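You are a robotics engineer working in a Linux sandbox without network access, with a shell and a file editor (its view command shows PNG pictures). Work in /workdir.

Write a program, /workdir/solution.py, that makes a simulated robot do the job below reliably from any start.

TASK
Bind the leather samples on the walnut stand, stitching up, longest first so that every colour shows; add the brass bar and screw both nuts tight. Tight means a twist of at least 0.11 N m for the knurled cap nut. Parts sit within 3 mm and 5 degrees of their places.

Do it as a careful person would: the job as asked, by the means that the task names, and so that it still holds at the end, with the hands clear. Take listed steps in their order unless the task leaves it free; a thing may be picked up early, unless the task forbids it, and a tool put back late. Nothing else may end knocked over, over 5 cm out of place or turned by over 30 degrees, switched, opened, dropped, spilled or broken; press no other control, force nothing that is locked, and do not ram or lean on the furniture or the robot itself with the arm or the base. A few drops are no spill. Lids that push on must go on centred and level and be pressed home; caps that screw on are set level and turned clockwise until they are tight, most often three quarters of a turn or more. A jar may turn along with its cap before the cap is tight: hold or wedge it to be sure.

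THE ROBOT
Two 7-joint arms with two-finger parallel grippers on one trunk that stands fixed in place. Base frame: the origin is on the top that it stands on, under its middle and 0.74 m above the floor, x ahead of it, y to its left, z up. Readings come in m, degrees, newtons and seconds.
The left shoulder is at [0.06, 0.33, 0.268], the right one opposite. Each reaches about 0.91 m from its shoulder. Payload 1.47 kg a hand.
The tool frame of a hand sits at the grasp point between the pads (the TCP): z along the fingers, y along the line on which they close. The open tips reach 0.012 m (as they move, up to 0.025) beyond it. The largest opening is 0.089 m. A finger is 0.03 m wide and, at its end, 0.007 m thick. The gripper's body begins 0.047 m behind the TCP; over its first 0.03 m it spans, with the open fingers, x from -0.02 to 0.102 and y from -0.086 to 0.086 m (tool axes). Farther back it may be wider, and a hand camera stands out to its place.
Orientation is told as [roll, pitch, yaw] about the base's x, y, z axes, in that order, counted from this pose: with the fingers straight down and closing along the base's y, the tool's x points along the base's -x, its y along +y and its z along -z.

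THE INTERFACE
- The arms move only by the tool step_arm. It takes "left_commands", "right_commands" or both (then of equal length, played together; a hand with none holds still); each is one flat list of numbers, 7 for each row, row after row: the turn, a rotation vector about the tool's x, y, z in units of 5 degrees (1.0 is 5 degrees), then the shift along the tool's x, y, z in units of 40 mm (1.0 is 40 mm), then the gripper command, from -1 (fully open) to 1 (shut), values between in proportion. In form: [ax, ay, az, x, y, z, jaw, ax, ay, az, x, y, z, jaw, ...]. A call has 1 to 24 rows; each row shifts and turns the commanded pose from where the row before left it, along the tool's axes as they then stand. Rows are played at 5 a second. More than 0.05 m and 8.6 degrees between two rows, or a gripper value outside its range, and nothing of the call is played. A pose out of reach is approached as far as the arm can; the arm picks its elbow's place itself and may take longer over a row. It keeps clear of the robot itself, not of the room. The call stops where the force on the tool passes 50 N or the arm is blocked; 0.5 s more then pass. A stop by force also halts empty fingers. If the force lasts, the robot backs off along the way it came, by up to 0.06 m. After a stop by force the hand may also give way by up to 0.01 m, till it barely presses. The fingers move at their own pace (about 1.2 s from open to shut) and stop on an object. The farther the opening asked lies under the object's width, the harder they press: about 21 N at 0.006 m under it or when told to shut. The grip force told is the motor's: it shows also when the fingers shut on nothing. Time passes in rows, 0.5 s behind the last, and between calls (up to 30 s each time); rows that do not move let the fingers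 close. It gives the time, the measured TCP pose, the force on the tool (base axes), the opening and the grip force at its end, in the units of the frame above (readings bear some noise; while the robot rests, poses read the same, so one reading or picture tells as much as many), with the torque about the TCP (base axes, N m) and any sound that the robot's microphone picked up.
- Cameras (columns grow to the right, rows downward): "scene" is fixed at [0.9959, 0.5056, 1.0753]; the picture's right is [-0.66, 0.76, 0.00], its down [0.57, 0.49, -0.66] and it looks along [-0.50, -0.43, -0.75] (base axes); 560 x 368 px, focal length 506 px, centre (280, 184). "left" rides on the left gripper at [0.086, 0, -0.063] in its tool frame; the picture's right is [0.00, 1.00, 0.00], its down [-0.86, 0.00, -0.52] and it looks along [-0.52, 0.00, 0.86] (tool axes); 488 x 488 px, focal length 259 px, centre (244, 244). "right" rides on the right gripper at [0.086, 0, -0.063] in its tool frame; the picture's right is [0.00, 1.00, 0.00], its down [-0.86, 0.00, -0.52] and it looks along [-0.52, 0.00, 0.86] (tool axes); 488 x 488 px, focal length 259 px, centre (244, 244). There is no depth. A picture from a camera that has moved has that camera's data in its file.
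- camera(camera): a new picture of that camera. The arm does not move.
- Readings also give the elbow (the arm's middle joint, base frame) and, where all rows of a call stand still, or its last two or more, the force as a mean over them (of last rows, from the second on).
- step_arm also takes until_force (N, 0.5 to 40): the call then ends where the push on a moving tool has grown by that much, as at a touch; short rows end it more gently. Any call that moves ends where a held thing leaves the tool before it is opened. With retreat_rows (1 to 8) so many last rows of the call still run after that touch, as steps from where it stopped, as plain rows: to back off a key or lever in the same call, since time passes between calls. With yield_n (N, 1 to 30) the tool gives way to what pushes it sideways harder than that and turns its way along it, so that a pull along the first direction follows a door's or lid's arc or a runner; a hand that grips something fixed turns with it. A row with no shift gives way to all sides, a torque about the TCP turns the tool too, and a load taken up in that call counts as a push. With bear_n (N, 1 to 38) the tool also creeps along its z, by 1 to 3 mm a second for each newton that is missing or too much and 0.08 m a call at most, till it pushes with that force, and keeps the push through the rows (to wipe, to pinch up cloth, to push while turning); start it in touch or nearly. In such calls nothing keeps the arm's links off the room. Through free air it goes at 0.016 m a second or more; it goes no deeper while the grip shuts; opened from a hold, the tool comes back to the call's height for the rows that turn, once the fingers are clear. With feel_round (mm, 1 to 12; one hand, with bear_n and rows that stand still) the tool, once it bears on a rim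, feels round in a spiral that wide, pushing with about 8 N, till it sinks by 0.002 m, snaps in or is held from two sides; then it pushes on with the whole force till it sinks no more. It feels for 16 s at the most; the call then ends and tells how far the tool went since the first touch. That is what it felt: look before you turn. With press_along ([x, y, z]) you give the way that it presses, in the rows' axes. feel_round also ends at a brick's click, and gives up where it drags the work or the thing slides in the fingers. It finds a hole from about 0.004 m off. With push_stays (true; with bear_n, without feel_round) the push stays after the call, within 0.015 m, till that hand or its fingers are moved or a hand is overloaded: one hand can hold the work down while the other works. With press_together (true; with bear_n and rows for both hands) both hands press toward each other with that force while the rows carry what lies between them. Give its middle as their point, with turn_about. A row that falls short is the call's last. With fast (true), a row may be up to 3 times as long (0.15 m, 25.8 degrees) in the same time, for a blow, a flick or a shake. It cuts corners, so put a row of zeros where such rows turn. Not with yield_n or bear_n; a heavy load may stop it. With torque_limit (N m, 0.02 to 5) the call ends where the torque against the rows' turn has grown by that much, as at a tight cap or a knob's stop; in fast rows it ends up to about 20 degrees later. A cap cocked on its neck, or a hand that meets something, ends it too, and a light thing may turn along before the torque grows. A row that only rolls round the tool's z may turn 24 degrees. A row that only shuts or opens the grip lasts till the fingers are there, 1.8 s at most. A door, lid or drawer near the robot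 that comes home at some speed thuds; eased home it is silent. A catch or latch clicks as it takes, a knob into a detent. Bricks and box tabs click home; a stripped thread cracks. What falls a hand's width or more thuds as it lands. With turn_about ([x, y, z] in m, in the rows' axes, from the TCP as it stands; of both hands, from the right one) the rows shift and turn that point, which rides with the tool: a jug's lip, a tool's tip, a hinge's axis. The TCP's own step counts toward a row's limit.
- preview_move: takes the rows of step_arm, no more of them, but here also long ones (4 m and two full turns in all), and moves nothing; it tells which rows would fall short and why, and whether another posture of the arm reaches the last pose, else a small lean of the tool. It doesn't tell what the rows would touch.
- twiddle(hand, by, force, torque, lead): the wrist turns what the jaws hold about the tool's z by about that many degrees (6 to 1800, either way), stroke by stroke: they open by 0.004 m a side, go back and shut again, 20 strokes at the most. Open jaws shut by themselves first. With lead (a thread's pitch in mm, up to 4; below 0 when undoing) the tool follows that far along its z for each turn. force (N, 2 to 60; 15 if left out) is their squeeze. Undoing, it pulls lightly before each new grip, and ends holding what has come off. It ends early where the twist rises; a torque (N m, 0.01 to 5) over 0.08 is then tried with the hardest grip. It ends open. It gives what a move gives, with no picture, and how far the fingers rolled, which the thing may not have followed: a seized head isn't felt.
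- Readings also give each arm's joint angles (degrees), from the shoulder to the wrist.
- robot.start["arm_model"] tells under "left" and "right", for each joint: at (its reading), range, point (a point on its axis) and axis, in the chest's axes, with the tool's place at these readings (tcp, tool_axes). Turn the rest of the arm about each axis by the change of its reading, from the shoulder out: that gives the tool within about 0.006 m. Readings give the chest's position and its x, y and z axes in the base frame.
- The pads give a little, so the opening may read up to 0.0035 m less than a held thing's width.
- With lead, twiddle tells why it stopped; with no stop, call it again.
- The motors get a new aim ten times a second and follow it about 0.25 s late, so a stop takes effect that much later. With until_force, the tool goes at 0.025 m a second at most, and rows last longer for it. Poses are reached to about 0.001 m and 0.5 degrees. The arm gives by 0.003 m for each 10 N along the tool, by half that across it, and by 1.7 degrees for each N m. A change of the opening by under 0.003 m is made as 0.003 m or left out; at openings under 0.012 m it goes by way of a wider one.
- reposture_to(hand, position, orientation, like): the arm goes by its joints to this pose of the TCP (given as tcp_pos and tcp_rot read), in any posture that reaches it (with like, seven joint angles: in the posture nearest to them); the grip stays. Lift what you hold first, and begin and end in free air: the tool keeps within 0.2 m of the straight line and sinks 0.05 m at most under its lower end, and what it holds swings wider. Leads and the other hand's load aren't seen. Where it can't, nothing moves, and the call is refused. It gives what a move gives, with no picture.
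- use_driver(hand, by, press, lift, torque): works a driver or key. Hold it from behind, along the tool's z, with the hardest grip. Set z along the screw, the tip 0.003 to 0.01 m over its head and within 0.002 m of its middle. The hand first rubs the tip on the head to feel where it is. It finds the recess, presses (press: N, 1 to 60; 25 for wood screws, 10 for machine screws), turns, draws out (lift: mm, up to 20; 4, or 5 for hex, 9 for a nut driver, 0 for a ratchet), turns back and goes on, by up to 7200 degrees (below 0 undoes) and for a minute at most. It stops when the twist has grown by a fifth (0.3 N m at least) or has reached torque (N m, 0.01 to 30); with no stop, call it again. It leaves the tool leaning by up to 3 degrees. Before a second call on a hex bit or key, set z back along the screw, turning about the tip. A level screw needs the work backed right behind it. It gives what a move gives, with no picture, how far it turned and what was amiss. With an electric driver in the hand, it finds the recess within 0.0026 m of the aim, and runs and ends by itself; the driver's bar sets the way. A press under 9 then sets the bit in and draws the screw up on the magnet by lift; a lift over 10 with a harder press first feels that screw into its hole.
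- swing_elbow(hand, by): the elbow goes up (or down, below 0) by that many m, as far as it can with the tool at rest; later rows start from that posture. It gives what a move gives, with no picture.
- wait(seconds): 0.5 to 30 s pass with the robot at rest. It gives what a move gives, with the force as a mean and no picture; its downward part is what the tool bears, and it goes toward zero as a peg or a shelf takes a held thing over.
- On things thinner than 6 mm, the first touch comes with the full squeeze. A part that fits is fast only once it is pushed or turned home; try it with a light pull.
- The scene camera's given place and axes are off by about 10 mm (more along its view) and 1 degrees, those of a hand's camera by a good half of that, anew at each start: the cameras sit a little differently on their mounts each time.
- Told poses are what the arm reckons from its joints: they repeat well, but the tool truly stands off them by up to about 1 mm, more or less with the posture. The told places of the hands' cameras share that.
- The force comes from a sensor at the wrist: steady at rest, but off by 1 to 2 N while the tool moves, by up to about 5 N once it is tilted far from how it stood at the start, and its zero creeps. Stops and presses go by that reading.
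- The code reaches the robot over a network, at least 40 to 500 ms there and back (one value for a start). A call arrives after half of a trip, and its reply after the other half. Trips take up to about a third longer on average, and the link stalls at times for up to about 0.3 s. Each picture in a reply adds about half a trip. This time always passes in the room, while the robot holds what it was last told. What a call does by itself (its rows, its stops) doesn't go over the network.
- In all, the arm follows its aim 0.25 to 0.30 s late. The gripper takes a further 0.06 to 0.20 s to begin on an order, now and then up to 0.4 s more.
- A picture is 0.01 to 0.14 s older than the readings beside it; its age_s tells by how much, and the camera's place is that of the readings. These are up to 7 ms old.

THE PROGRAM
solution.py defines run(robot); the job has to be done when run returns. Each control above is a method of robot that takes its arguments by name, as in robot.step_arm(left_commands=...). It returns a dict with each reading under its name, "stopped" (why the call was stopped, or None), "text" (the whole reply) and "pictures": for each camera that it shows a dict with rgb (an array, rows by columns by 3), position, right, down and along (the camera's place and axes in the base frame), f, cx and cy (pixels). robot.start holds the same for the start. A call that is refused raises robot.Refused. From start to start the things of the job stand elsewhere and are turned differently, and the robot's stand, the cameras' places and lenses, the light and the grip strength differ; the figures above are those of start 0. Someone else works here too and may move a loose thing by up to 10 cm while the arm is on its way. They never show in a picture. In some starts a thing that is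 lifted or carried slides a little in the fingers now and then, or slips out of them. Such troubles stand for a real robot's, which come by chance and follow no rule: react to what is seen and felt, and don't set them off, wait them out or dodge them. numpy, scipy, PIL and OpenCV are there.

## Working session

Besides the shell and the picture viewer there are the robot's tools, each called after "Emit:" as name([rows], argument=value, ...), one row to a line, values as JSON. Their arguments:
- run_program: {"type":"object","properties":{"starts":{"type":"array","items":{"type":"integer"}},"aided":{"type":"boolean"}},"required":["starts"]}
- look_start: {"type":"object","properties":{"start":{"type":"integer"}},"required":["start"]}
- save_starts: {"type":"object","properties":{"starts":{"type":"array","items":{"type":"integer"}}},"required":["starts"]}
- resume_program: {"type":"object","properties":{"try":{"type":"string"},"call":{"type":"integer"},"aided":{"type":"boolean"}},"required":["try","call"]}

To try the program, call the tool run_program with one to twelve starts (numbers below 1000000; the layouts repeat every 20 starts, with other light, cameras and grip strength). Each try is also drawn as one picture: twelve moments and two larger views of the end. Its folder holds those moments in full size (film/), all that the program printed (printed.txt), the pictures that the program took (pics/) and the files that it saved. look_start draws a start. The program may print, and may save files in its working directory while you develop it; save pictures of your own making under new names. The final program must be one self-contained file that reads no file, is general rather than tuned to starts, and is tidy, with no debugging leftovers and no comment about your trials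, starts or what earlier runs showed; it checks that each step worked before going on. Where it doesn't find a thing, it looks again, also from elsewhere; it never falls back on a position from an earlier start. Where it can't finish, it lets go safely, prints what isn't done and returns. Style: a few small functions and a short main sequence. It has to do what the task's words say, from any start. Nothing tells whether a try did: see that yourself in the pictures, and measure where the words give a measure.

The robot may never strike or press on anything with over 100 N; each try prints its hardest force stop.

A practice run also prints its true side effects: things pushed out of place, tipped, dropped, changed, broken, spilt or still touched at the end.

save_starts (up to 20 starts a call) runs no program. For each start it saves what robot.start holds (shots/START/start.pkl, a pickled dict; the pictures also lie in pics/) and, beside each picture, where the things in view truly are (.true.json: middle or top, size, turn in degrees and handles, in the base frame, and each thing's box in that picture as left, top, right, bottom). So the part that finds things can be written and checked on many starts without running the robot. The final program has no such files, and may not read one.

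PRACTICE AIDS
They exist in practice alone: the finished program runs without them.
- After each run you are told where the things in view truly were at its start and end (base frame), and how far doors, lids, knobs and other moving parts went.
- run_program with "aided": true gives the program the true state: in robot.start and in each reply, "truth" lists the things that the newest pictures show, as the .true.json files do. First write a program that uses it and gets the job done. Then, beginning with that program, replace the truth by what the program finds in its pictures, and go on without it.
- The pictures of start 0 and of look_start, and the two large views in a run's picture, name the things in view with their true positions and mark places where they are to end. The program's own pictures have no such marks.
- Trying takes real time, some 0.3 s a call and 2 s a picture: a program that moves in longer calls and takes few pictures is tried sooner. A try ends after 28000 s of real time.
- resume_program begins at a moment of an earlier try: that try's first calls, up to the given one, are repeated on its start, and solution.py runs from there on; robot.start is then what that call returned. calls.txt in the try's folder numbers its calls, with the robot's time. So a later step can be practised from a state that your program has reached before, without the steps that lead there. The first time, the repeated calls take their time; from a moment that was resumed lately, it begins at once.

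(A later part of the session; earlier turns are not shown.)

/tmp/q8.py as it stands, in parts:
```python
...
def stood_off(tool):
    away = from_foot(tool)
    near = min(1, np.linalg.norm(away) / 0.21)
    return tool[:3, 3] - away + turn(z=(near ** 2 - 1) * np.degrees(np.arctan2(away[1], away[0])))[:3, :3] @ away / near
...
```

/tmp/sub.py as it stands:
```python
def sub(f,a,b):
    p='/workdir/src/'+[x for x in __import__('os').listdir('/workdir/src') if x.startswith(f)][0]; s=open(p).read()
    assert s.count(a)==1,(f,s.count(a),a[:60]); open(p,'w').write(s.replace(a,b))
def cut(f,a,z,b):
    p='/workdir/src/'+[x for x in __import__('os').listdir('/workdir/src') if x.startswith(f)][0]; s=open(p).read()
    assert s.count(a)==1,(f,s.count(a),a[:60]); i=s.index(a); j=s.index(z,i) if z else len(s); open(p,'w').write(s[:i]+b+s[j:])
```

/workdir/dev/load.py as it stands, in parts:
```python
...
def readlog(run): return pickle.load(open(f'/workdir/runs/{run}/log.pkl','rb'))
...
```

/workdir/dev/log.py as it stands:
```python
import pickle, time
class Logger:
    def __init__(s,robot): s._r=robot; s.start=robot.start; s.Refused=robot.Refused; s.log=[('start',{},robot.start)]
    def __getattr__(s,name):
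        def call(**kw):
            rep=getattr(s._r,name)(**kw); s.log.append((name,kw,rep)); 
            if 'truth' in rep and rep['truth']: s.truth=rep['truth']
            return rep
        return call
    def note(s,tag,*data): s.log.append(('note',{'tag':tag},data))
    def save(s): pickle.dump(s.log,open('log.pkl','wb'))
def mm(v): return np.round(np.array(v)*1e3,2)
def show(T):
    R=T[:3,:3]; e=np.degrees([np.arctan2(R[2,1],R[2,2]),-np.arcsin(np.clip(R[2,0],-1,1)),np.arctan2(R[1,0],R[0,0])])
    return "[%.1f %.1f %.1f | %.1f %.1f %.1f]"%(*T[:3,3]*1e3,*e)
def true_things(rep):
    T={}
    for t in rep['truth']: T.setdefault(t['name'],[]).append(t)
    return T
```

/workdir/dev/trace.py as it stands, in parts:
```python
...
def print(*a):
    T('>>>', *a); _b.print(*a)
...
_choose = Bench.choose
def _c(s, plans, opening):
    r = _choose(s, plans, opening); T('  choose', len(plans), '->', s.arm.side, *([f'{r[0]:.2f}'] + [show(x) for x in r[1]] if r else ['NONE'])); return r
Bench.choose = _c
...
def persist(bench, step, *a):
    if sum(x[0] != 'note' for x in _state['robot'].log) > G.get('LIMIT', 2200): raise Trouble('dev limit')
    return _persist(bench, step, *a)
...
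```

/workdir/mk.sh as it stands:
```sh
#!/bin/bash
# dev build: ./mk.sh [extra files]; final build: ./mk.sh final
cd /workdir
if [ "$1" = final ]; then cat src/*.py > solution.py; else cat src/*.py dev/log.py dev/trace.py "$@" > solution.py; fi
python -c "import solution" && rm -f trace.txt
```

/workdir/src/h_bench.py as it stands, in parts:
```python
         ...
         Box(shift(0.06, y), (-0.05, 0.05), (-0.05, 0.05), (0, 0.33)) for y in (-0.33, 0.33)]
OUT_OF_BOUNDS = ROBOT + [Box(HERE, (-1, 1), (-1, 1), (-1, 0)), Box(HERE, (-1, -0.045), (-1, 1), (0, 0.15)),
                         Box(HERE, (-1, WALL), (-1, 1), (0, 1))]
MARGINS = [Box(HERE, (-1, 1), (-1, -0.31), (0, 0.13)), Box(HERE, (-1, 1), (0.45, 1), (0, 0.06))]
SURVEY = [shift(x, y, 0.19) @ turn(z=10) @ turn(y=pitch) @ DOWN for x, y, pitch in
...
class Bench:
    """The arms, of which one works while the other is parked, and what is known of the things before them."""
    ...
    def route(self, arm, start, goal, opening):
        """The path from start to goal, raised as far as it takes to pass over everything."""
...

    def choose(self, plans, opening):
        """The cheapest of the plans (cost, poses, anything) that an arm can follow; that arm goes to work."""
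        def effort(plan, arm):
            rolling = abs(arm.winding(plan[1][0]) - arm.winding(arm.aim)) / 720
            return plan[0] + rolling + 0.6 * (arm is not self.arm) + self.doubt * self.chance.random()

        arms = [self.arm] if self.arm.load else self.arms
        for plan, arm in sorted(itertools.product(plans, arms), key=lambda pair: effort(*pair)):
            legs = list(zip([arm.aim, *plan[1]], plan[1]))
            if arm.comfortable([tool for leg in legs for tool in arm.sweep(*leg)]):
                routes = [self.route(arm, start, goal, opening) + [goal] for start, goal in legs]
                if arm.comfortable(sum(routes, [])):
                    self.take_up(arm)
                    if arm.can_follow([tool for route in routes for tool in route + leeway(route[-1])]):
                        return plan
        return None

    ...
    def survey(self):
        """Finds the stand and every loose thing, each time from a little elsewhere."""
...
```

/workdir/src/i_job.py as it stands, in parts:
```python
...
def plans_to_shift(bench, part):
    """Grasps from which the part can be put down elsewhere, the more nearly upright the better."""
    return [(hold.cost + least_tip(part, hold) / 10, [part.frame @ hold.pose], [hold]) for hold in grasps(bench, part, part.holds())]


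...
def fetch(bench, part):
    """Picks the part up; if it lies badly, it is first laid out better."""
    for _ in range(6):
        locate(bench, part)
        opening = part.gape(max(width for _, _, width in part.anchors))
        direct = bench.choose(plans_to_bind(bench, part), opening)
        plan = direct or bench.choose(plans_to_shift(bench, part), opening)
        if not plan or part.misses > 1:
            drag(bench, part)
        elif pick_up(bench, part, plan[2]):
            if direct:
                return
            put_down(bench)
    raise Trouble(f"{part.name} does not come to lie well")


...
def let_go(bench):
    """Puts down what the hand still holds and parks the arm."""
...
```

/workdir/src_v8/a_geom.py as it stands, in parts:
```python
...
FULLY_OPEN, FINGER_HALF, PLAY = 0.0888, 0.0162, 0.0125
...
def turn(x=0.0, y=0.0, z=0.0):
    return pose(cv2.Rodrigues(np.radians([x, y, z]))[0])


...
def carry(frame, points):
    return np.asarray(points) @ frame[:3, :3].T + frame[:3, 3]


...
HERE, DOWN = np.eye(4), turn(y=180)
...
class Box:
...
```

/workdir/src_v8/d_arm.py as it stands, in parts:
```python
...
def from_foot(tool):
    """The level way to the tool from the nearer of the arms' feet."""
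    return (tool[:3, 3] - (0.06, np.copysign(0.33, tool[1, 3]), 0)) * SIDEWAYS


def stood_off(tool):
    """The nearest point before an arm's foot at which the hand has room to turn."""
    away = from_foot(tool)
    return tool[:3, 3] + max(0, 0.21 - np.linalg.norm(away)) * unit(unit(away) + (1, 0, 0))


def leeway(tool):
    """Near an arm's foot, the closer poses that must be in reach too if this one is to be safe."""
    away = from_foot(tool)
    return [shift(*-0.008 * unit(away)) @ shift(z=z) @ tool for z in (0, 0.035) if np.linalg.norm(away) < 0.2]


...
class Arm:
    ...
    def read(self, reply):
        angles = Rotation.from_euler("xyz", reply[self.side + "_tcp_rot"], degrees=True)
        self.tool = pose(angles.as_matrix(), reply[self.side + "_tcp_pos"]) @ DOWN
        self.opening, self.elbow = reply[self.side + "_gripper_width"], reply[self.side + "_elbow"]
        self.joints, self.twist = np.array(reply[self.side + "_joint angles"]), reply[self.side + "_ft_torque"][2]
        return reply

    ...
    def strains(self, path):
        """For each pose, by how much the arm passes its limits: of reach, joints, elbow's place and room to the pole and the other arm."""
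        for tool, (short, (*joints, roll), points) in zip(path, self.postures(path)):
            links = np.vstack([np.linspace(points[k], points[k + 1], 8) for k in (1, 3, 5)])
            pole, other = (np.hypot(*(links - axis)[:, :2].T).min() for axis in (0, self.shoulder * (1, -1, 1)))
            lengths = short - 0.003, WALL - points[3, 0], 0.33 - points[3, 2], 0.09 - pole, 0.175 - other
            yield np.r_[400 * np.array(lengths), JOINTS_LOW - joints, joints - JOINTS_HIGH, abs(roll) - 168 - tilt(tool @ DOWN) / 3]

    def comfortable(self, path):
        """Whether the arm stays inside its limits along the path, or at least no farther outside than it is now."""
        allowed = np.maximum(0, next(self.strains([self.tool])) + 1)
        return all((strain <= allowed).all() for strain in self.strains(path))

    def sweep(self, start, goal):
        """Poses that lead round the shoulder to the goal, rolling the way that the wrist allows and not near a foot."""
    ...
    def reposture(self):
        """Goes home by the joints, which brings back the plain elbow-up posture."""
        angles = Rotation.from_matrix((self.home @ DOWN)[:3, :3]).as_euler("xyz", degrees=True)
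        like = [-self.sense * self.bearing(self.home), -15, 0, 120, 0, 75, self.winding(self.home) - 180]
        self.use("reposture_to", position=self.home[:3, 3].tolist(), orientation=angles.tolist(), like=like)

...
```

```bash
cd /workdir; cat > /tmp/e2.py <<'E'
exec(open('/tmp/sub.py').read())
cut('d_','def stood_off','def leeway','''def stood_off(tool):
    """The point, drawn round to the front of a near foot, at which the hand has room to turn."""
    away = from_foot(tool)
    share = min(1, np.linalg.norm(away) / 0.21)
    return tool[:3, 3] - away + carry(turn(z=(share ** 2 - 1) * np.degrees(np.arctan2(away[1], away[0]))), away / share)


''')
sub('d_','''    def comfortable(self, path):
        """Whether the arm stays inside its limits along the path, or at least no farther outside than it is now."""
        allowed = np.maximum(0, next(self.strains([self.tool])) + 1)''','''    def comfortable(self, path, slack):
        """Whether the arm stays inside its limits along the path, or at least no farther outside than it is now."""
        allowed = np.maximum(slack, next(self.strains([self.tool])) + 1)''')
sub('h_','''    def choose(self, plans, opening):
        """The cheapest of the plans (cost, poses, anything) that an arm can follow; that arm goes to work."""''','''    def choose(self, plans, opening, narrowly=False):
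        """The cheapest of the plans (cost, poses, anything) that an arm can follow, narrowly or with ease; that arm goes to work."""''')
sub('h_',"arm.sweep(*leg)]):","arm.sweep(*leg)], 6 * narrowly):")
sub('h_',"arm.comfortable(sum(routes, []))","arm.comfortable(sum(routes, []), 6 * narrowly)")
sub('h_',"route + leeway(route[-1])]","route + ([] if narrowly else leeway(route[-1]))]")
sub('h_',"Box(HERE, (-1, -0.045), (-1, 1), (0, 0.15)),","Box(HERE, (-1, -0.09), (-1, 1), (0, 0.15)),")
sub('h_',"Box(HERE, (-1, 1), (0.45, 1), (0, 0.06))]","Box(HERE, (-1, 1), (0.45, 1), (0, 0.06)),\n           Box(HERE, (-1, -0.045), (-1, 1), (0, 0.15))]")
sub('i_',"""        plan = direct or bench.choose(plans_to_shift(bench, part), opening)
""","""        plan = direct or bench.choose(plans_to_shift(bench, part), opening)
        if not plan and opening == FULLY_OPEN:
            plan = bench.choose(plans_to_shift(bench, part), opening, narrowly=True)
""")
E
python /tmp/e2.py; sed -n '44,56p' dev/trace.py
sed -i 's/def _c(s, plans, opening):/def _c(s, plans, opening, **k):/; s/_choose(s, plans, opening)/_choose(s, plans, opening, **k)/' dev/trace.py; sed -n '45,47p' dev/trace.py
cat > dev/x14.py <<'E'
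def experiment(robot):
    b = Bench(robot)
    for arm in b.arms[::-1]: arm.reposture()
    b.survey()
    b.spots = sorted(b.spots, key=lambda s: np.linalg.norm(from_foot(s.frame)))
    nut = b.nuts[1]
    def step(b, nut):
        b.spots = sorted(b.spots, key=lambda s: np.linalg.norm(from_foot(s.frame)))
        fetch(b, nut)
    try: persist(b, step, nut)
    finally: let_go(b)
LIMIT = 350
E
./mk.sh dev/x14.py
```

```text
Arm.feel_round = _f2
_choose = Bench.choose
def _c(s, plans, opening):
    r = _choose(s, plans, opening); T('  choose', len(plans), '->', s.arm.side, *([f'{r[0]:.2f}'] + [show(x) for x in r[1]] if r else ['NONE'])); return r
Bench.choose = _c
_cf = Arm.can_follow
def _cf2(s, path):
    r = _cf(s, path)
    if not r: T('    preview', _state['robot'].log[-1][2]['text'].split('(')[-1][:110], show(path[-1]))
    return r
Arm.can_follow = _cf2
_move = Arm.move
def _m(s, *goals, **k):
_choose = Bench.choose
def _c(s, plans, opening, **k):
    r = _choose(s, plans, opening, **k); T('  choose', len(plans), '->', s.arm.side, *([f'{r[0]:.2f}'] + [show(x) for x in r[1]] if r else ['NONE'])); return r
```

Emit:
run_program(starts=[14,1,5,18], aided=true)

```text
start 14: the program ran to its end; ended at 785 s after 331 calls; force stops 0; side effects: card nut1 is still touched; picture: runs/046_start14/film.png
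truly, at the start (base frame, m): walnut sample stand middle [0.36, 0.049, 0.044], turned -91.0 degrees; black leather sample middle [0.228, 0.245, 0.019], turned 90.0 degrees; red leather sample middle [0.248, -0.074, 0.019], turned 88.0 degrees; blue leather sample middle [0.236, -0.238, 0.019], turned 88.0 degrees; brown leather sample middle [0.211, 0.163, 0.019], turned 90.0 degrees; green leather sample middle [0.228, -0.155, 0.019], turned 88.0 degrees; orange leather sample middle [0.392, -0.161, 0.019], turned 88.0 degrees; grey leather sample middle [0.375, 0.163, 0.019], turned 90.0 degrees; yellow leather sample middle [0.399, -0.244, 0.019], turned 88.0 degrees; pink leather sample middle [0.409, -0.08, 0.019], turned 88.0 degrees; cream leather sample middle [0.388, 0.245, 0.019], turned 90.0 degrees; knurled cap nut middle [0.47, 0.245, 0.007], turned -143.0 degrees; knurled cap nut middle [0.017, 0.256, 0.007], turned 98.0 degrees; short divider middle [0.391, -0.328, 0.025], turned -180.0 degrees; short divider middle [0.391, -0.37, 0.025], turned -180.0 degrees; red dauber middle [0.281, -0.33, 0.058], turned 90.0 degrees
truly, at the end (base frame, m): walnut sample stand middle [0.36, 0.049, 0.044], turned -91.0 degrees; black leather sample middle [0.228, 0.245, 0.019], turned 90.0 degrees; red leather sample middle [0.248, -0.074, 0.019], turned 88.0 degrees; blue leather sample middle [0.236, -0.238, 0.019], turned 88.0 degrees; brown leather sample middle [0.211, 0.163, 0.019], turned 90.0 degrees; green leather sample middle [0.228, -0.155, 0.019], turned 88.0 degrees; orange leather sample middle [0.392, -0.161, 0.019], turned 88.0 degrees; grey leather sample middle [0.375, 0.163, 0.019], turned 90.0 degrees; yellow leather sample middle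 [0.399, -0.244, 0.019], turned 88.0 degrees; pink leather sample middle [0.409, -0.08, 0.019], turned 88.0 degrees; cream leather sample middle [0.388, 0.245, 0.019], turned 90.0 degrees; brass binding bar middle [0.22, 0.38, 0.008], turned 33.0 degrees; knurled cap nut middle [0.47, 0.245, 0.007], turned -143.0 degrees; knurled cap nut middle [-0.003, 0.22, 0.147], turned 99.0 degrees; crack filler jar middle [-0.119, 0.2, 0.03], turned 116.0 degrees; colour fixer bottle middle [-0.139, -0.03, 0.09], turned 93.0 degrees
Trouble: the second nut is out of reach.
Trouble: the second nut is out of reach.
Trouble: the second nut is out of reach.
Trouble: the second nut is out of reach.
Trouble: there is no place to put the second nut down.
Trouble: there is no place to put the second nut down.
Trouble: there is no place to put the second nut down.
Trouble: there is no place to put the second nut down.
Trouble: there is no place to put the second nut down.
Trouble: there is no place to put the second nut down.
call last):
  File "solution.py", line 1779, in run
    try: (G.get('experiment') or _run)(r)
         ~~~~~~~~~~~~~~~~~~~~~~~~~~~~~^^^
  File "solution.py", line 1792, in experiment
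    finally: let_go(b)
             ~~~~~~^^^
  File "solution.py", line 1717, in g
    r = f(*a, **k)
  File "solution.py", line 1632, in let_go
    put_down(bench)
    ~~~~~~~~^^^^^^^
  File "solution.py", line 1717, in g
    r = f(*a, **k)
  File "solution.py", line 1373, in put_down
    raise Trouble(f"there is no place to put {part.name} down")
<run_path>.Trouble: there is no place to put the second nut down

start 1: the program ran to its end; ended at 241 s after 177 calls; force stops 0; side effects: none; picture: runs/046_start1/film.png
truly, at the start (base frame, m): walnut sample stand middle [0.311, 0.062, 0.044], turned 91.0 degrees; black leather sample middle [0.228, 0.245, 0.019], turned 90.0 degrees; red leather sample middle [0.237, -0.068, 0.019], turned 93.0 degrees; blue leather sample middle [0.24, -0.233, 0.019], turned 93.0 degrees; brown leather sample middle [0.211, 0.163, 0.019], turned 90.0 degrees; green leather sample middle [0.225, -0.151, 0.019], turned 93.0 degrees; orange leather sample middle [0.389, -0.143, 0.019], turned 93.0 degrees; grey leather sample middle [0.375, 0.163, 0.019], turned 90.0 degrees; yellow leather sample middle [0.402, -0.224, 0.019], turned 93.0 degrees; pink leather sample middle [0.398, -0.06, 0.019], turned 93.0 degrees; cream leather sample middle [0.388, 0.245, 0.019], turned 90.0 degrees; brass binding bar middle [0.295, 0.328, 0.012], turned -155.0 degrees; knurled cap nut middle [0.115, 0.224, 0.007], turned 176.0 degrees; knurled cap nut middle [0.162, 0.309, 0.015], turned -49.0 degrees; short divider middle [0.391, -0.328, 0.025], turned -180.0 degrees; short divider middle [0.391, -0.37, 0.025], turned -180.0 degrees
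truly, at the end (base frame, m): walnut sample stand middle [0.311, 0.062, 0.044], turned 91.0 degrees; black leather sample middle [0.228, 0.245, 0.019], turned 90.0 degrees; red leather sample middle [0.237, -0.068, 0.019], turned 93.0 degrees; blue leather sample middle [0.24, -0.233, 0.019], turned 93.0 degrees; brown leather sample middle [0.212, 0.163, 0.019], turned 90.0 degrees; green leather sample middle [0.225, -0.151, 0.019], turned 93.0 degrees; orange leather sample middle [0.389, -0.143, 0.019], turned 93.0 degrees; grey leather sample middle [0.375, 0.163, 0.019], turned 90.0 degrees; yellow leather sample middle [0.402, -0.224, 0.019], turned 93.0 degrees; pink leather sample middle [0.398, -0.06, 0.019], turned 93.0 degrees; cream leather sample middle [0.389, 0.245, 0.019], turned 90.0 degrees; brass binding bar middle [0.295, 0.328, 0.012], turned -155.0 degrees; knurled cap nut middle [0.115, 0.224, 0.007], turned 176.0 degrees; knurled cap nut middle [0.397, 0.315, 0.015], turned -49.0 degrees; long divider middle [0.416, -0.62, 0.025], turned 90.0 degrees; letter n type middle [0.287, 0.577, 0.02], turned 90.0 degrees

start 5: the program ran to its end; ended at 353 s after 215 calls; force stops 0; side effects: none; picture: runs/046_start5/film.png
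truly, at the start (base frame, m): walnut sample stand middle [0.282, 0.062, 0.044], turned 87.0 degrees; black leather sample middle [0.241, 0.247, 0.019], turned 91.0 degrees; red leather sample middle [0.23, -0.079, 0.019], turned 89.0 degrees; blue leather sample middle [0.222, -0.243, 0.019], turned 89.0 degrees; brown leather sample middle [0.226, 0.164, 0.019], turned 91.0 degrees; green leather sample middle [0.212, -0.161, 0.019], turned 89.0 degrees; orange leather sample middle [0.376, -0.164, 0.019], turned 89.0 degrees; grey leather sample middle [0.39, 0.167, 0.019], turned 91.0 degrees; yellow leather sample middle [0.384, -0.246, 0.019], turned 89.0 degrees; pink leather sample middle [0.391, -0.082, 0.019], turned 89.0 degrees; cream leather sample middle [0.402, 0.249, 0.019], turned 91.0 degrees; brass binding bar middle [0.093, 0.125, 0.004], turned -95.0 degrees; knurled cap nut middle [0.26, 0.351, 0.015], turned -84.0 degrees; knurled cap nut middle [0.177, 0.31, 0.015], turned -13.0 degrees; short divider middle [0.391, -0.328, 0.025], turned -180.0 degrees; short divider middle [0.391, -0.37, 0.025], turned -180.0 degrees
truly, at the end (base frame, m): walnut sample stand middle [0.282, 0.062, 0.044], turned 87.0 degrees; black leather sample middle [0.241, 0.247, 0.019], turned 91.0 degrees; red leather sample middle [0.23, -0.079, 0.019], turned 89.0 degrees; blue leather sample middle [0.222, -0.243, 0.019], turned 89.0 degrees; green leather sample middle [0.212, -0.161, 0.019], turned 89.0 degrees; orange leather sample middle [0.376, -0.164, 0.019], turned 89.0 degrees; grey leather sample middle [0.39, 0.167, 0.019], turned 91.0 degrees; yellow leather sample middle [0.384, -0.246, 0.019], turned 89.0 degrees; pink leather sample middle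 [0.391, -0.082, 0.019], turned 89.0 degrees; brass binding bar middle [0.093, 0.125, 0.004], turned -95.0 degrees; knurled cap nut middle [0.26, 0.351, 0.015], turned -84.0 degrees; long divider middle [0.416, -0.62, 0.025], turned 90.0 degrees; long divider stand middle [0.416, -0.62, 0.009], turned 90.0 degrees; walnut shoe-care box middle [0.27, -0.62, 0.022], turned 90.0 degrees; short divider middle [0.391, -0.412, 0.025], turned -180.0 degrees; short divider middle [0.391, -0.37, 0.025], turned -180.0 degrees
Trouble: the second nut is not where it was.

start 18: the program ran to its end; ended at 593 s after 336 calls; force stops 0; side effects: none; picture: runs/046_start18/film.png
truly, at the start (base frame, m): walnut sample stand middle [0.244, 0.05, 0.044], turned 94.0 degrees; black leather sample middle [0.231, 0.25, 0.019], turned 89.0 degrees; red leather sample middle [0.245, -0.063, 0.019], turned 90.0 degrees; blue leather sample middle [0.24, -0.227, 0.019], turned 90.0 degrees; brown leather sample middle [0.212, 0.168, 0.019], turned 89.0 degrees; green leather sample middle [0.229, -0.145, 0.019], turned 90.0 degrees; orange leather sample middle [0.393, -0.145, 0.019], turned 90.0 degrees; grey leather sample middle [0.376, 0.165, 0.019], turned 89.0 degrees; yellow leather sample middle [0.402, -0.227, 0.019], turned 90.0 degrees; pink leather sample middle [0.407, -0.063, 0.019], turned 90.0 degrees; cream leather sample middle [0.391, 0.246, 0.019], turned 89.0 degrees; brass binding bar middle [0.263, 0.352, 0.012], turned -160.0 degrees; knurled cap nut middle [0.164, 0.316, 0.015], turned -135.0 degrees; knurled cap nut middle [0.1, 0.239, 0.007], turned -146.0 degrees; short divider middle [0.391, -0.328, 0.025], turned -180.0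 degrees; red dauber middle [0.281, -0.33, 0.058], turned 90.0 degrees
truly, at the end (base frame, m): walnut sample stand middle [0.244, 0.05, 0.044], turned 94.0 degrees; black leather sample middle [0.231, 0.25, 0.019], turned 89.0 degrees; red leather sample middle [0.245, -0.063, 0.019], turned 90.0 degrees; blue leather sample middle [0.24, -0.227, 0.019], turned 90.0 degrees; brown leather sample middle [0.212, 0.168, 0.019], turned 89.0 degrees; green leather sample middle [0.229, -0.145, 0.019], turned 90.0 degrees; orange leather sample middle [0.393, -0.145, 0.019], turned 90.0 degrees; grey leather sample middle [0.376, 0.165, 0.019], turned 89.0 degrees; yellow leather sample middle [0.402, -0.227, 0.019], turned 90.0 degrees; pink leather sample middle [0.407, -0.063, 0.019], turned 90.0 degrees; cream leather sample middle [0.391, 0.246, 0.019], turned 89.0 degrees; brass binding bar middle [0.263, 0.352, 0.012], turned -160.0 degrees; knurled cap nut middle [0.213, 0.335, 0.015], turned -135.0 degrees; knurled cap nut middle [0.401, 0.316, 0.015], turned -26.0 degrees; long divider middle [0.416, -0.62, 0.025], turned 90.0 degrees; letter n type middle [0.287, 0.577, 0.02], turned 90.0 degrees
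Trouble: the second nut slipped out of the fingers.
Trouble: the second nut is not where it was.
```

```bash
cd /workdir; sed -n '/survey ->/,$p' runs/046_start14/trace.txt | cut -c1-210 | head -60; for s in 1 5 18; do echo == $s; grep -E "Trouble|choose|stopped|pick_up|end" runs/046_start$s/trace.txt | cut -c1-170 | head -20; done
```

```text
[ 100.9 #69 cpu   37]   survey -> None
[ 100.9 #69 cpu   37] look_round . [0.013 0.256 0.006] 0.017
[ 100.9 #69 cpu   38] park .
[ 142.5 #75 cpu   38]   choose 15 -> left 2.13 [24.8 168.1 40.9 | 180.0 -40.0 150.0]
[ 159.6 #82 cpu   38]     picture 15 left [24.1 167.8 41.0 | -179.7 -40.2 149.7]
[ 159.6 #82 cpu   39]   choose 3 -> left NONE
[ 159.6 #82 cpu   39]   look_round -> [1]
[ 159.6 #82 cpu   39]   fit_nut -> ([16.5 256.7 -1.0 | 0.0 -0.0 0.0], 0.451)
[ 159.6 #82 cpu   39]   locate -> None the second nut @[16.5 256.7 0.5 | 0.0 -0.0 0.0]
[ 159.6 #82 cpu   39]   choose 0 -> left NONE
[ 159.6 #82 cpu   42]   choose 5 -> left NONE
[ 159.6 #83 cpu   45]     preview row 24: the arm would meet the robot's body; short by 0.098 m and 0.0 degrees; another posture of the arm reac [16.5 247.3 23.7 | 180.0 30.0 -90.0]
[ 159.6 #83 cpu   45]   choose 5 -> left NONE
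[ 159.6 #83 cpu   45] drag . the second nut @[16.5 256.7 0.5 | 0.0 -0.0 0.0]
[ 159.6 #83 cpu   46]   choose 0 -> left NONE
[ 159.6 #83 cpu   46] >>> Trouble: the second nut is out of reach.
[ 159.6 #83 cpu   46] let_go .
[ 170.2 #86 cpu   46] park .
[ 186.9 #92 cpu   46] survey .
[ 198.5 #98 cpu   46]     picture 16 left [353.7 31.2 188.9 | -179.9 -24.8 -169.8]
[ 202.6 #102 cpu   46]     picture 17 left [324.7 130.5 190.5 | 179.5 -50.0 -169.6]
[ 206.8 #106 cpu   46]     picture 18 left [355.5 190.8 190.6 | 180.0 -25.1 -170.1]
[ 212.1 #110 cpu   46]     picture 19 left [425.1 330.5 190.0 | 180.0 -25.1 -170.1]
[ 216.9 #114 cpu   46]     picture 20 left [474.9 190.4 190.0 | 180.0 -25.1 -170.1]
[ 222.3 #118 cpu   46]     picture 21 left [464.6 -88.8 189.7 | 180.0 -25.1 -170.1]
[ 226.6 #122 cpu   46]     picture 22 left [334.5 -148.8 189.4 | 180.0 -25.1 -170.1]
[ 230.3 #126 cpu   46]     picture 23 left [274.9 -138.9 190.3 | 179.9 -28.0 -170.1]
[ 230.3 #126 cpu   46]   refit -> ([424.1 47.0 0.4 | 0.0 -0.0 178.8], 0.702)
[ 230.3 #126 cpu   46]   track -> ([424.1 47.0 0.4 | 0.0 -0.0 178.8], 0.702)
[ 230.3 #126 cpu   46]   refit -> ([294.8 244.2 -0.3 | -0.0 0.0 0.0], 0.695)
[ 230.3 #126 cpu   46]   track -> ([294.8 244.2 -0.3 | -0.0 0.0 0.0], 0.695)
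[ 230.3 #126 cpu   47]   refit -> ([317.0 -159.2 -0.9 | 0.0 0.0 -2.0], 0.619)
[ 230.3 #126 cpu   50]   track -> ([317.0 -159.2 -0.9 | 0.0 0.0 -2.0], 0.619)
[ 230.3 #126 cpu   50]   refit -> ([165.3 244.2 21.6 | 0.0 -0.0 0.0], 0.849)
[ 230.3 #126 cpu   51]   refit -> ([190.0 -72.7 21.0 | 0.0 -0.0 -2.0], 0.782)
[ 230.3 #126 cpu   51]   refit -> ([184.5 -236.6 21.5 | 0.0 -0.0 -1.7], 0.900)
[ 230.3 #126 cpu   51]   refit -> ([165.1 162.5 21.8 | 0.0 -0.0 -0.1], 0.820)
[ 230.3 #126 cpu   51]   refit -> ([187.2 -154.6 21.2 | 0.0 -0.0 -1.9], 0.783)
[ 230.3 #126 cpu   51]   refit -> ([357.3 -160.5 20.6 | 0.0 -0.0 -1.7], 0.814)
[ 230.3 #126 cpu   51]   refit -> ([345.3 162.5 21.3 | -0.0 -0.0 0.2], 0.760)
[ 230.3 #126 cpu   51]   refit -> ([374.4 -243.7 21.0 | -0.0 -0.0 -1.9], 0.798)
[ 230.3 #126 cpu   51]   refit -> ([390.3 -79.7 21.5 | 0.0 -0.0 -1.9], 0.620)
[ 230.3 #126 cpu   52]   refit -> ([375.2 244.5 21.6 | 0.0 -0.0 0.2], 0.606)
[ 230.3 #126 cpu   52]     sample 1 @[165.3 244.2 21.6 | 0.0 -0.0 0.0]
[ 230.3 #126 cpu   52]     sample 2 @[190.0 -72.7 21.0 | 0.0 -0.0 -2.0]
[ 230.3 #126 cpu   52]     sample 3 @[184.5 -236.6 21.5 | 0.0 -0.0 -1.7]
[ 230.3 #126 cpu   52]     sample 4 @[165.1 162.5 21.8 | 0.0 -0.0 -0.1]
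[ 230.3 #126 cpu   52]     sample 5 @[187.2 -154.6 21.2 | 0.0 -0.0 -1.9]
[ 230.3 #126 cpu   52]     sample 6 @[357.3 -160.5 20.6 | 0.0 -0.0 -1.7]
[ 230.3 #126 cpu   52]     sample 7 @[345.3 162.5 21.3 | -0.0 -0.0 0.2]
[ 230.3 #126 cpu   52]     sample 8 @[374.4 -243.7 21.0 | -0.0 -0.0 -1.9]
[ 230.3 #126 cpu   52]     sample 9 @[390.3 -79.7 21.5 | 0.0 -0.0 -1.9]
[ 230.3 #126 cpu   52]     sample 10 @[375.2 244.5 21.6 | 0.0 -0.0 0.2]
[ 230.3 #126 cpu   52]     spot box [469.1 244.6 6.0 | 0.0 -0.0 55.3][7.96 7.02 9.  ]
[ 230.3 #126 cpu   52]     spot box [216.6 379.6 6.0 | 0.0 -0.0 33.6][27.84 12.78  9.  ]
[ 230.3 #126 cpu   52]     spot box [13.6 256.2 6.0 | 0.0 -0.0 167.4][11.7  7.4  9. ]
[ 230.3 #126 cpu   52]   survey -> None
[ 230.3 #126 cpu   52] look_round . [0.014 0.256 0.006] 0.017
[ 230.3 #127 cpu   52]   choose 15 -> left 2.13 [24.8 167.9 40.9 | 180.0 -40.0 150.0]
[ 246.2 #132 cpu   52]     picture 24 left [24.4 167.4 40.2 | -179.9 -39.8 149.9]
== 1
[  94.1 #71 cpu   43]   choose 75 -> right 2.13 [244.0 343.5 48.9 | 180.0 -40.0 150.0]
[ 129.4 #77 cpu   44]   choose 26 -> right 2.20 [230.8 267.2 65.2 | 180.0 -20.0 -150.0]
[ 135.0 #81 cpu   44]   choose 0 -> right NONE
[ 156.0 #102 cpu   48]   choose 21 -> left NONE
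[ 164.2 #119 cpu   52]   choose 21 -> left 4.86 [163.0 308.4 36.2 | 180.0 30.0 -30.0]
[ 181.6 #131 cpu   53]   pick_up -> True the second nut
[ 181.6 #132 cpu   54]   choose 277 -> left 2.27 [397.5 313.8 44.1 | 180.0 29.9 -29.7]
[ 189.1 #136 cpu   54]     stopped left stopped in row 7 (left hand): the force on the tool changed by as much [397.7 313.9 45.0 | 179.9 29.8 -29.7] goal [397.5 313.8 38.
[ 190.3 #138 cpu   55]   choose 209 -> left 1.32 [366.0 331.9 47.1 | 180.0 0.0 -30.0]
[ 196.3 #144 cpu   55]   choose 104 -> left 1.32 [413.3 344.6 47.1 | 180.0 0.0 -120.0]
[ 201.8 #149 cpu   56]   choose 48 -> left 0.00 [396.6 315.0 35.7 | 180.0 0.0 -120.0] [396.6 315.0 35.7 | 180.0 0.0 -30.0] [245.1 80.0 103.6 | 180.0 -0.0 -179.3]
[ 224.4 #166 cpu   56]   pick_up -> True the second nut
[ 226.2 #169 cpu   58]   choose 197 -> left 1.61 [395.9 314.7 35.3 | 180.0 -0.0 -30.3]
[ 232.4 #173 cpu   58]     stopped left stopped in row 8 (left hand): the force on the tool changed by as much [397.1 314.7 35.9 | 180.0 0.0 -30.3] goal [395.9 314.7 29.3
[ 240.9 #177 cpu   58] end
== 5
[  99.9 #75 cpu   40]   choose 88 -> right 2.13 [259.3 344.5 48.9 | 180.0 -40.0 150.0]
[ 148.6 #84 cpu   40]   choose 32 -> left 2.20 [246.2 268.2 65.2 | 180.0 -20.0 -150.0]
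[ 156.8 #89 cpu   42]   choose 22 -> left NONE
[ 156.8 #93 cpu   46]   choose 216 -> left 1.90 [183.8 311.5 35.1 | 180.0 -45.0 -165.0]
[ 169.4 #98 cpu   47] >>> Trouble: the second nut is not where it was.
[ 236.7 #143 cpu   50]   choose 133 -> right 1.32 [251.3 347.8 46.1 | 180.0 0.0 -150.0]
[ 250.4 #150 cpu   50]   choose 89 -> right 1.32 [238.7 300.5 46.1 | 180.0 0.0 120.0]
[ 257.4 #155 cpu   52]   choose 48 -> right NONE
[ 257.4 #156 cpu   55]   choose 298 -> right 1.46 [225.0 327.8 33.6 | 180.0 -15.0 150.0]
[ 274.5 #165 cpu   56]   pick_up -> True the second nut
[ 274.5 #166 cpu   57]   choose 233 -> right 1.93 [325.6 314.2 36.1 | 180.0 -15.0 60.9]
[ 284.0 #170 cpu   57]     stopped right stopped in row 8 (right hand): the force on the tool changed by as muc [325.8 314.6 36.6 | 179.9 -15.2 61.0] goal [325.6 314.2 30
[ 285.3 #172 cpu   58]   choose 194 -> right 1.32 [298.1 301.2 47.1 | 180.0 0.0 30.0]
[ 291.2 #178 cpu   58]   choose 97 -> right 1.32 [358.0 301.2 47.1 | 180.0 0.0 150.0]
[ 298.6 #184 cpu   59]   choose 48 -> right 0.00 [328.8 319.4 35.7 | 180.0 0.0 165.0] [328.8 319.4 35.7 | 180.0 0.0 -105.0] [217.8 83.7 103.8 | 180.0 0.0 177.4]
[ 328.1 #202 cpu   60]   pick_up -> True the second nut
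[ 330.2 #205 cpu   61]   choose 152 -> right 1.60 [328.0 318.3 34.7 | 179.9 -0.0 -103.9]
[ 336.9 #209 cpu   61]     stopped right stopped in row 8 (right hand): the force on the tool changed by as muc [327.6 318.3 35.1 | 179.9 0.0 -103.9] goal [328.0 318.3 28
[ 353.0 #215 cpu   62] end
== 18
[ 119.8 #77 cpu   40]   choose 56 -> right 2.20 [98.4 159.3 57.2 | 180.0 -20.0 150.0]
[ 155.8 #82 cpu   40]   choose 29 -> right 3.21 [216.6 301.0 119.8 | 180.0 -40.0 150.0]
[ 162.9 #86 cpu   41]   choose 0 -> right NONE
[ 182.3 #93 cpu   44]   choose 24 -> left NONE
[ 182.3 #94 cpu   47]   choose 24 -> left 1.90 [105.3 234.4 27.1 | 180.0 -45.0 135.0]
[ 209.1 #104 cpu   48]   pick_up -> True the second nut
[ 209.1 #105 cpu   49]   choose 375 -> left 2.59 [365.3 321.9 37.3 | 179.9 -45.1 -135.9]
[ 211.7 #106 cpu   49]     stopped left stopped in row 1 (left hand): the held thing left the tool; the comman [118.7 207.8 52.3 | 179.9 -45.1 135.3] goal [117.9 208.1 57
[ 211.7 #106 cpu   49] >>> Trouble: the second nut slipped out of the fingers.
[ 281.8 #149 cpu   52]   choose 75 -> left 2.13 [252.5 327.8 48.9 | 180.0 -40.0 -120.0]
[ 295.7 #156 cpu   52]   choose 19 -> left 2.20 [233.1 358.5 65.2 | 180.0 -20.0 150.0]
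[ 309.6 #161 cpu   53]   choose 0 -> left NONE
[ 340.8 #193 cpu   58]   choose 33 -> left NONE
[ 348.8 #203 cpu   62]   choose 33 -> left 2.86 [170.6 317.9 35.1 | 180.0 -45.0 -165.0]
[ 357.1 #207 cpu   62] >>> Trouble: the second nut is not where it was.
[ 420.3 #248 cpu   65]   choose 68 -> left 2.20 [154.4 152.5 57.2 | 180.0 -20.0 60.0]
[ 444.0 #263 cpu   65]   choose 19 -> left 2.20 [110.6 140.7 57.2 | 180.0 -20.0 150.0]
[ 458.4 #268 cpu   66]   choose 0 -> left NONE
[ 482.4 #277 cpu   70]   choose 153 -> left 1.90 [118.6 217.8 27.1 | 180.0 -45.0 150.0]
[ 504.7 #287 cpu   71]   pick_up -> True the second nut
```

```bash
cd /workdir; ls -la runs/046_start{5,14,18}/log.pkl; sed -n '/^\[ 156.8 #93/,/Trouble/p' runs/046_start5/trace.txt | cut -c1-200; cat dev/hist.py | head -20; python dev/hist.py 046_start5 nut 80 145 2>&1 | cut -c1-200 | tail -22
```

```text
-rw-r--r-- 1 agent agent 42080879 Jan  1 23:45 runs/046_start14/log.pkl
-rw-r--r-- 1 agent agent 33525807 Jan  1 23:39 runs/046_start18/log.pkl
-rw-r--r-- 1 agent agent 25126547 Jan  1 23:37 runs/046_start5/log.pkl
[ 156.8 #93 cpu   46]   choose 216 -> left 1.90 [183.8 311.5 35.1 | 180.0 -45.0 -165.0]
[ 169.4 #98 cpu   46]     picture 17 left [184.0 311.5 64.7 | -179.9 -44.9 -165.3]
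[ 169.4 #98 cpu   47]   fit_nut -> ([177.1 309.7 9.0 | 0.0 -0.0 0.0], 0.371)
[ 169.4 #98 cpu   47]   fit_nut -> ([177.1 309.7 8.5 | 0.0 -0.0 0.0], 0.010)
[ 169.4 #98 cpu   47] >>> Trouble: the second nut is not where it was.
"""hist.py RUN word a b: true poses of a thing (when they change) interleaved with key trace lines"""
import sys,re; sys.path.insert(0,'/workdir')
from dev.load import *
run,word,a,b=sys.argv[1],sys.argv[2],int(sys.argv[3]),int(sys.argv[4]); pat=sys.argv[5] if len(sys.argv)>5 else 'locate|>>>|choose.*\\] \\[|stopped|pick_up|put_down'
L=[x for x in readlog(run) if x[0]!='note']; ev=[]; last=None
for i,(n,kw,r) in enumerate(L):
    if a<=i<=b and n=='camera':
        now=[(np.round(np.array(t['centre'])*1e3).astype(int).tolist(),t['yaw'],t['tilt']) for t in r.get('truth') or [] if word in t['name']]
        if now and now!=last: ev.append((i,0,f'TRUE {now}')); last=now
for k,l in enumerate(open(f'/workdir/runs/{run}/trace.txt')):
    m=re.search(r'#(\d+) cpu *\d+\] *(.*)',l)
    if m and a<=int(m.group(1))<=b and re.search(pat,l):
        t=re.sub(r'stopped in row \d+ \(\w+ hand\): |the force on the tool changed by[a-z ]*|\.\d(?=[ \]])| twist.*|-> None ','',m.group(2)); ev.append((int(m.group(1)),k+1,t[:150]))
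for i,_,t in sorted(ev): print(i,t)
89 TRUE [([282, 62, 44], 87.0, 0), ([260, 351, 15], -84.0, 0), ([177, 310, 15], -13.0, 0)]
89 locate the second nut @[177 309 8 | 0 -0 0]
98 TRUE [([282, 62, 44], 87.0, 0), ([260, 351, 15], -84.0, 0), ([221, 330, 15], -14.0, 0)]
98 >>> Trouble: the second nut is not where it was.
```

```bash
cd /workdir; grep -vE "refit|track|sample [0-9]+ @|picture|spot box" runs/046_start14/trace.txt | sed -n '18,90p' | cut -c1-215
```

```text
[ 159.6 #83 cpu   45] drag . the second nut @[16.5 256.7 0.5 | 0.0 -0.0 0.0]
[ 159.6 #83 cpu   46]   choose 0 -> left NONE
[ 159.6 #83 cpu   46] >>> Trouble: the second nut is out of reach.
[ 159.6 #83 cpu   46] let_go .
[ 170.2 #86 cpu   46] park .
[ 186.9 #92 cpu   46] survey .
[ 230.3 #126 cpu   52]   survey -> None
[ 230.3 #126 cpu   52] look_round . [0.014 0.256 0.006] 0.017
[ 230.3 #127 cpu   52]   choose 15 -> left 2.13 [24.8 167.9 40.9 | 180.0 -40.0 150.0]
[ 246.2 #132 cpu   52]   choose 3 -> left NONE
[ 246.2 #132 cpu   52]   look_round -> [1]
[ 246.2 #132 cpu   53]   fit_nut -> ([16.6 256.7 -1.0 | 0.0 -0.0 0.0], 0.447)
[ 246.2 #132 cpu   53]   locate -> None the second nut @[16.6 256.7 0.5 | 0.0 -0.0 0.0]
[ 246.2 #132 cpu   53]   choose 0 -> left NONE
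[ 246.2 #132 cpu   55]   choose 5 -> left NONE
[ 246.2 #133 cpu   58]     preview row 24: the arm would meet the robot's body; short by 0.099 m and 0.0 degrees; another posture of the arm reac [16.6 247.4 23.7 | 180.0 30.0 -90.0]
[ 246.2 #133 cpu   59]   choose 5 -> left NONE
[ 246.2 #133 cpu   59] drag . the second nut @[16.6 256.7 0.5 | 0.0 -0.0 0.0]
[ 246.2 #133 cpu   59]   choose 0 -> left NONE
[ 246.2 #133 cpu   59] >>> Trouble: the second nut is out of reach.
[ 246.2 #133 cpu   59] let_go .
[ 256.4 #136 cpu   59] park .
[ 272.3 #141 cpu   59] survey .
[ 315.7 #175 cpu   65]   survey -> None
[ 315.7 #175 cpu   65] look_round . [0.014 0.256 0.006] 0.017
[ 315.7 #176 cpu   66]   choose 15 -> left 2.13 [25.2 167.8 40.9 | 180.0 -40.0 150.0]
[ 331.9 #181 cpu   66]   choose 3 -> left NONE
[ 331.9 #181 cpu   66]   look_round -> [1]
[ 331.9 #181 cpu   67]   fit_nut -> ([16.7 256.6 -1.0 | 0.0 -0.0 0.0], 0.440)
[ 331.9 #181 cpu   67]   locate -> None the second nut @[16.7 256.6 0.5 | 0.0 -0.0 0.0]
[ 331.9 #181 cpu   67]   choose 0 -> left NONE
[ 331.9 #181 cpu   69]   choose 6 -> left NONE
[ 331.9 #182 cpu   73]     preview row 24: the arm would meet the robot's body; short by 0.097 m and 0.0 degrees; another posture of the arm reac [16.7 247.2 23.7 | 180.0 30.0 -90.0]
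[ 331.9 #182 cpu   73]   choose 6 -> left NONE
[ 331.9 #182 cpu   73] drag . the second nut @[16.7 256.6 0.5 | 0.0 -0.0 0.0]
[ 331.9 #182 cpu   73]   choose 0 -> left NONE
[ 331.9 #182 cpu   73] >>> Trouble: the second nut is out of reach.
[ 331.9 #182 cpu   73] let_go .
[ 342.4 #185 cpu   73] park .
[ 359.2 #191 cpu   73] survey .
[ 402.7 #225 cpu   80]   survey -> None
[ 402.7 #225 cpu   80] look_round . [0.014 0.256 0.006] 0.017
[ 402.7 #226 cpu   80]   choose 15 -> left 2.13 [85.2 202.0 40.9 | 180.0 -40.0 90.0]
[ 426.7 #233 cpu   81] park .
[ 439.7 #237 cpu   81]     use swing_elbow {'by': 0.1} -> None None [386.2 468.3 260.3 | -174.4 7.7 -53.8] 88.9
[ 444.4 #241 cpu   81]   choose 3 -> right 3.28 [41.5 144.9 136.9 | 180.0 -20.0 180.0]
[ 460.8 #248 cpu   81]   look_round -> [2]
[ 460.8 #248 cpu   81]   fit_nut -> ([16.2 255.9 1.4 | 0.0 -0.0 0.0], 0.490)
[ 460.8 #248 cpu   81]   locate -> None the second nut @[16.2 255.9 0.5 | 0.0 -0.0 0.0]
[ 460.8 #248 cpu   81]   choose 0 -> right NONE
[ 460.8 #248 cpu   84]   choose 6 -> right NONE
[ 460.8 #248 cpu   87]   choose 6 -> right NONE
[ 460.8 #248 cpu   87] drag . the second nut @[16.2 255.9 0.5 | 0.0 -0.0 0.0]
[ 460.8 #248 cpu   88]   choose 0 -> right NONE
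[ 460.8 #248 cpu   88] >>> Trouble: the second nut is out of reach.
[ 460.8 #248 cpu   88] let_go .
[ 470.7 #251 cpu   88] park .
[ 486.5 #257 cpu   88] survey .
[ 486.5 #257 cpu   88] park .
[ 535.1 #292 cpu   90]   survey -> None
[ 535.1 #292 cpu   90] look_round . [0.015 0.256 0.006] 0.017
[ 535.1 #293 cpu   90]   choose 15 -> left 2.13 [26.0 167.5 40.9 | 180.0 -40.0 150.0]
[ 547.8 #300 cpu   91]   choose 3 -> left 3.28 [97.3 176.8 136.9 | 180.0 -20.0 60.0]
[ 566.6 #306 cpu   91]   look_round -> [2]
[ 566.6 #306 cpu   91]   fit_nut -> ([16.2 255.9 1.3 | 0.0 -0.0 0.0], 0.454)
[ 566.6 #306 cpu   91]   locate -> None the second nut @[16.2 255.9 0.5 | 0.0 -0.0 0.0]
[ 566.6 #306 cpu   92]   choose 0 -> left NONE
[ 566.6 #306 cpu   94]   choose 6 -> left NONE
[ 566.6 #307 cpu   97]   choose 6 -> left 7.36 [13.8 246.9 23.7 | 180.0 30.0 -105.0]
[ 595.0 #315 cpu   98]   fit_nut -> ([16.1 255.9 0.9 | 0.0 -0.0 0.0], 0.464)
[ 595.0 #315 cpu   98]   fit_nut -> ([16.3 256.3 0.5 | 0.0 -0.0 0.0], 0.478)
[ 602.2 #319 cpu   98]   pick_up -> True the second nut
[ 602.2 #319 cpu   98] put_down .
```

```bash
cd /workdir; sed -n '/^\[ 566.6 #307/,$p' runs/046_start14/trace.txt | cut -c1-215 | head -22; cat > /tmp/q9.py <<'E'
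exec(open('/workdir/dev/dstate.py').read())
np.set_printoptions(precision=3,suppress=True,linewidth=200)
L=[x for x in readlog('046_start14') if x[0]!='note']
for i in range(306,324):
    n,kw,r=L[i]
    if 'left_joint angles' in r and n!='preview_move': print(i,n,np.array(r['left_tcp_pos']),np.array(r['left_joint angles']),np.array(r['left_elbow']),r['stopped'],r['left_gripper_width'])
E
python /tmp/q9.py
```

```text
[ 566.6 #307 cpu   97]   choose 6 -> left 7.36 [13.8 246.9 23.7 | 180.0 30.0 -105.0]
[ 595.0 #315 cpu   97]     picture 54 left [13.9 247.2 54.1 | -180.0 29.7 -105.0]
[ 595.0 #315 cpu   98]   fit_nut -> ([16.1 255.9 0.9 | 0.0 -0.0 0.0], 0.464)
[ 595.0 #315 cpu   98]   fit_nut -> ([16.3 256.3 0.5 | 0.0 -0.0 0.0], 0.478)
[ 602.2 #319 cpu   98]   pick_up -> True the second nut
[ 602.2 #319 cpu   98] put_down .
[ 602.2 #319 cpu  126]   choose 317 -> left NONE
[ 602.2 #319 cpu  126] >>> Trouble: there is no place to put the second nut down.
[ 602.2 #319 cpu  126] let_go .
[ 632.4 #321 cpu  126] put_down .
[ 632.4 #321 cpu  154]   choose 317 -> left NONE
[ 632.4 #321 cpu  154] >>> Trouble: there is no place to put the second nut down.
[ 632.4 #321 cpu  154] let_go .
[ 662.8 #323 cpu  154] put_down .
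[ 662.8 #323 cpu  182]   choose 317 -> left NONE
[ 662.8 #323 cpu  182] >>> Trouble: there is no place to put the second nut down.
[ 662.8 #323 cpu  182] let_go .
[ 693.3 #325 cpu  182] put_down .
[ 693.3 #325 cpu  210]   choose 317 -> left NONE
[ 693.3 #325 cpu  210] >>> Trouble: there is no place to put the second nut down.
[ 693.3 #325 cpu  210] let_go .
[ 723.0 #327 cpu  210] put_down .
308 step_arm [0.097 0.177 0.137] [ 83.2 -47.3   7.5 168.8  -5.2  75.3 149.5] [0.032 0.508 0.505] None 0.0889
309 step_arm [0.23  0.207 0.137] [ 77.5 -40.6 -21.4 164.6 -33.   73.6  75.8] [0.045 0.484 0.522] None 0.0889
310 step_arm [0.185 0.197 0.137] [104.3 -38.8 -34.9 160.6 -32.8  84.6 -11.6] [0.126 0.468 0.523] None 0.0889
311 step_arm [0.029 0.224 0.137] [121.8 -44.1 -16.5 167.   -7.7  85.8  10.4] [0.161 0.465 0.514] None 0.0889
312 step_arm [0.014 0.247 0.146] [123.5 -49.8 -12.4 168.6  -3.3  89.8  13.7] [0.175 0.483 0.496] None 0.0889
313 step_arm [0.014 0.247 0.054] [124.  -31.8 -16.  177.   -5.2  63.9  11.2] [0.134 0.415 0.544] None 0.0889
314 wait [0.014 0.247 0.054] [123.9 -32.2 -15.9 177.1  -5.2  63.9  11.2] [0.135 0.416 0.543] None 0.0889
316 step_arm [0.014 0.247 0.061] [123.6 -34.1 -15.5 176.7  -5.2  66.2  11.4] [0.139 0.424 0.539] None 0.0889
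317 step_arm [0.015 0.248 0.031] [124.5 -24.4 -16.3 177.9  -4.3  55.5   9.9] [0.115 0.384 0.556] None 0.0889
318 step_arm [0.015 0.248 0.031] [124.5 -24.4 -16.3 177.9  -4.3  55.4   9.9] [0.115 0.384 0.556] None 0.0171
319 step_arm [-0.006  0.212  0.051] [126.7 -19.3 -15.6 169.3  -0.7  59.2   8.7] [0.101 0.361 0.561] None 0.0171
320 wait [-0.006  0.212  0.05 ] [126.6 -19.3 -15.6 169.4  -0.8  59.1   8.8] [0.101 0.361 0.561] None 0.0171
321 step_arm [-0.006  0.212  0.071] [127.5 -24.6 -16.3 168.6  -2.3  64.9  11. ] [0.118 0.382 0.555] None 0.0171
322 wait [-0.006  0.212  0.07 ] [127.5 -24.6 -16.3 168.6  -2.3  64.8  11. ] [0.118 0.381 0.555] None 0.0171
323 step_arm [-0.006  0.212  0.09 ] [126.7 -28.9 -15.3 167.4  -2.4  70.4  11.7] [0.129 0.4   0.549] None 0.0171
```

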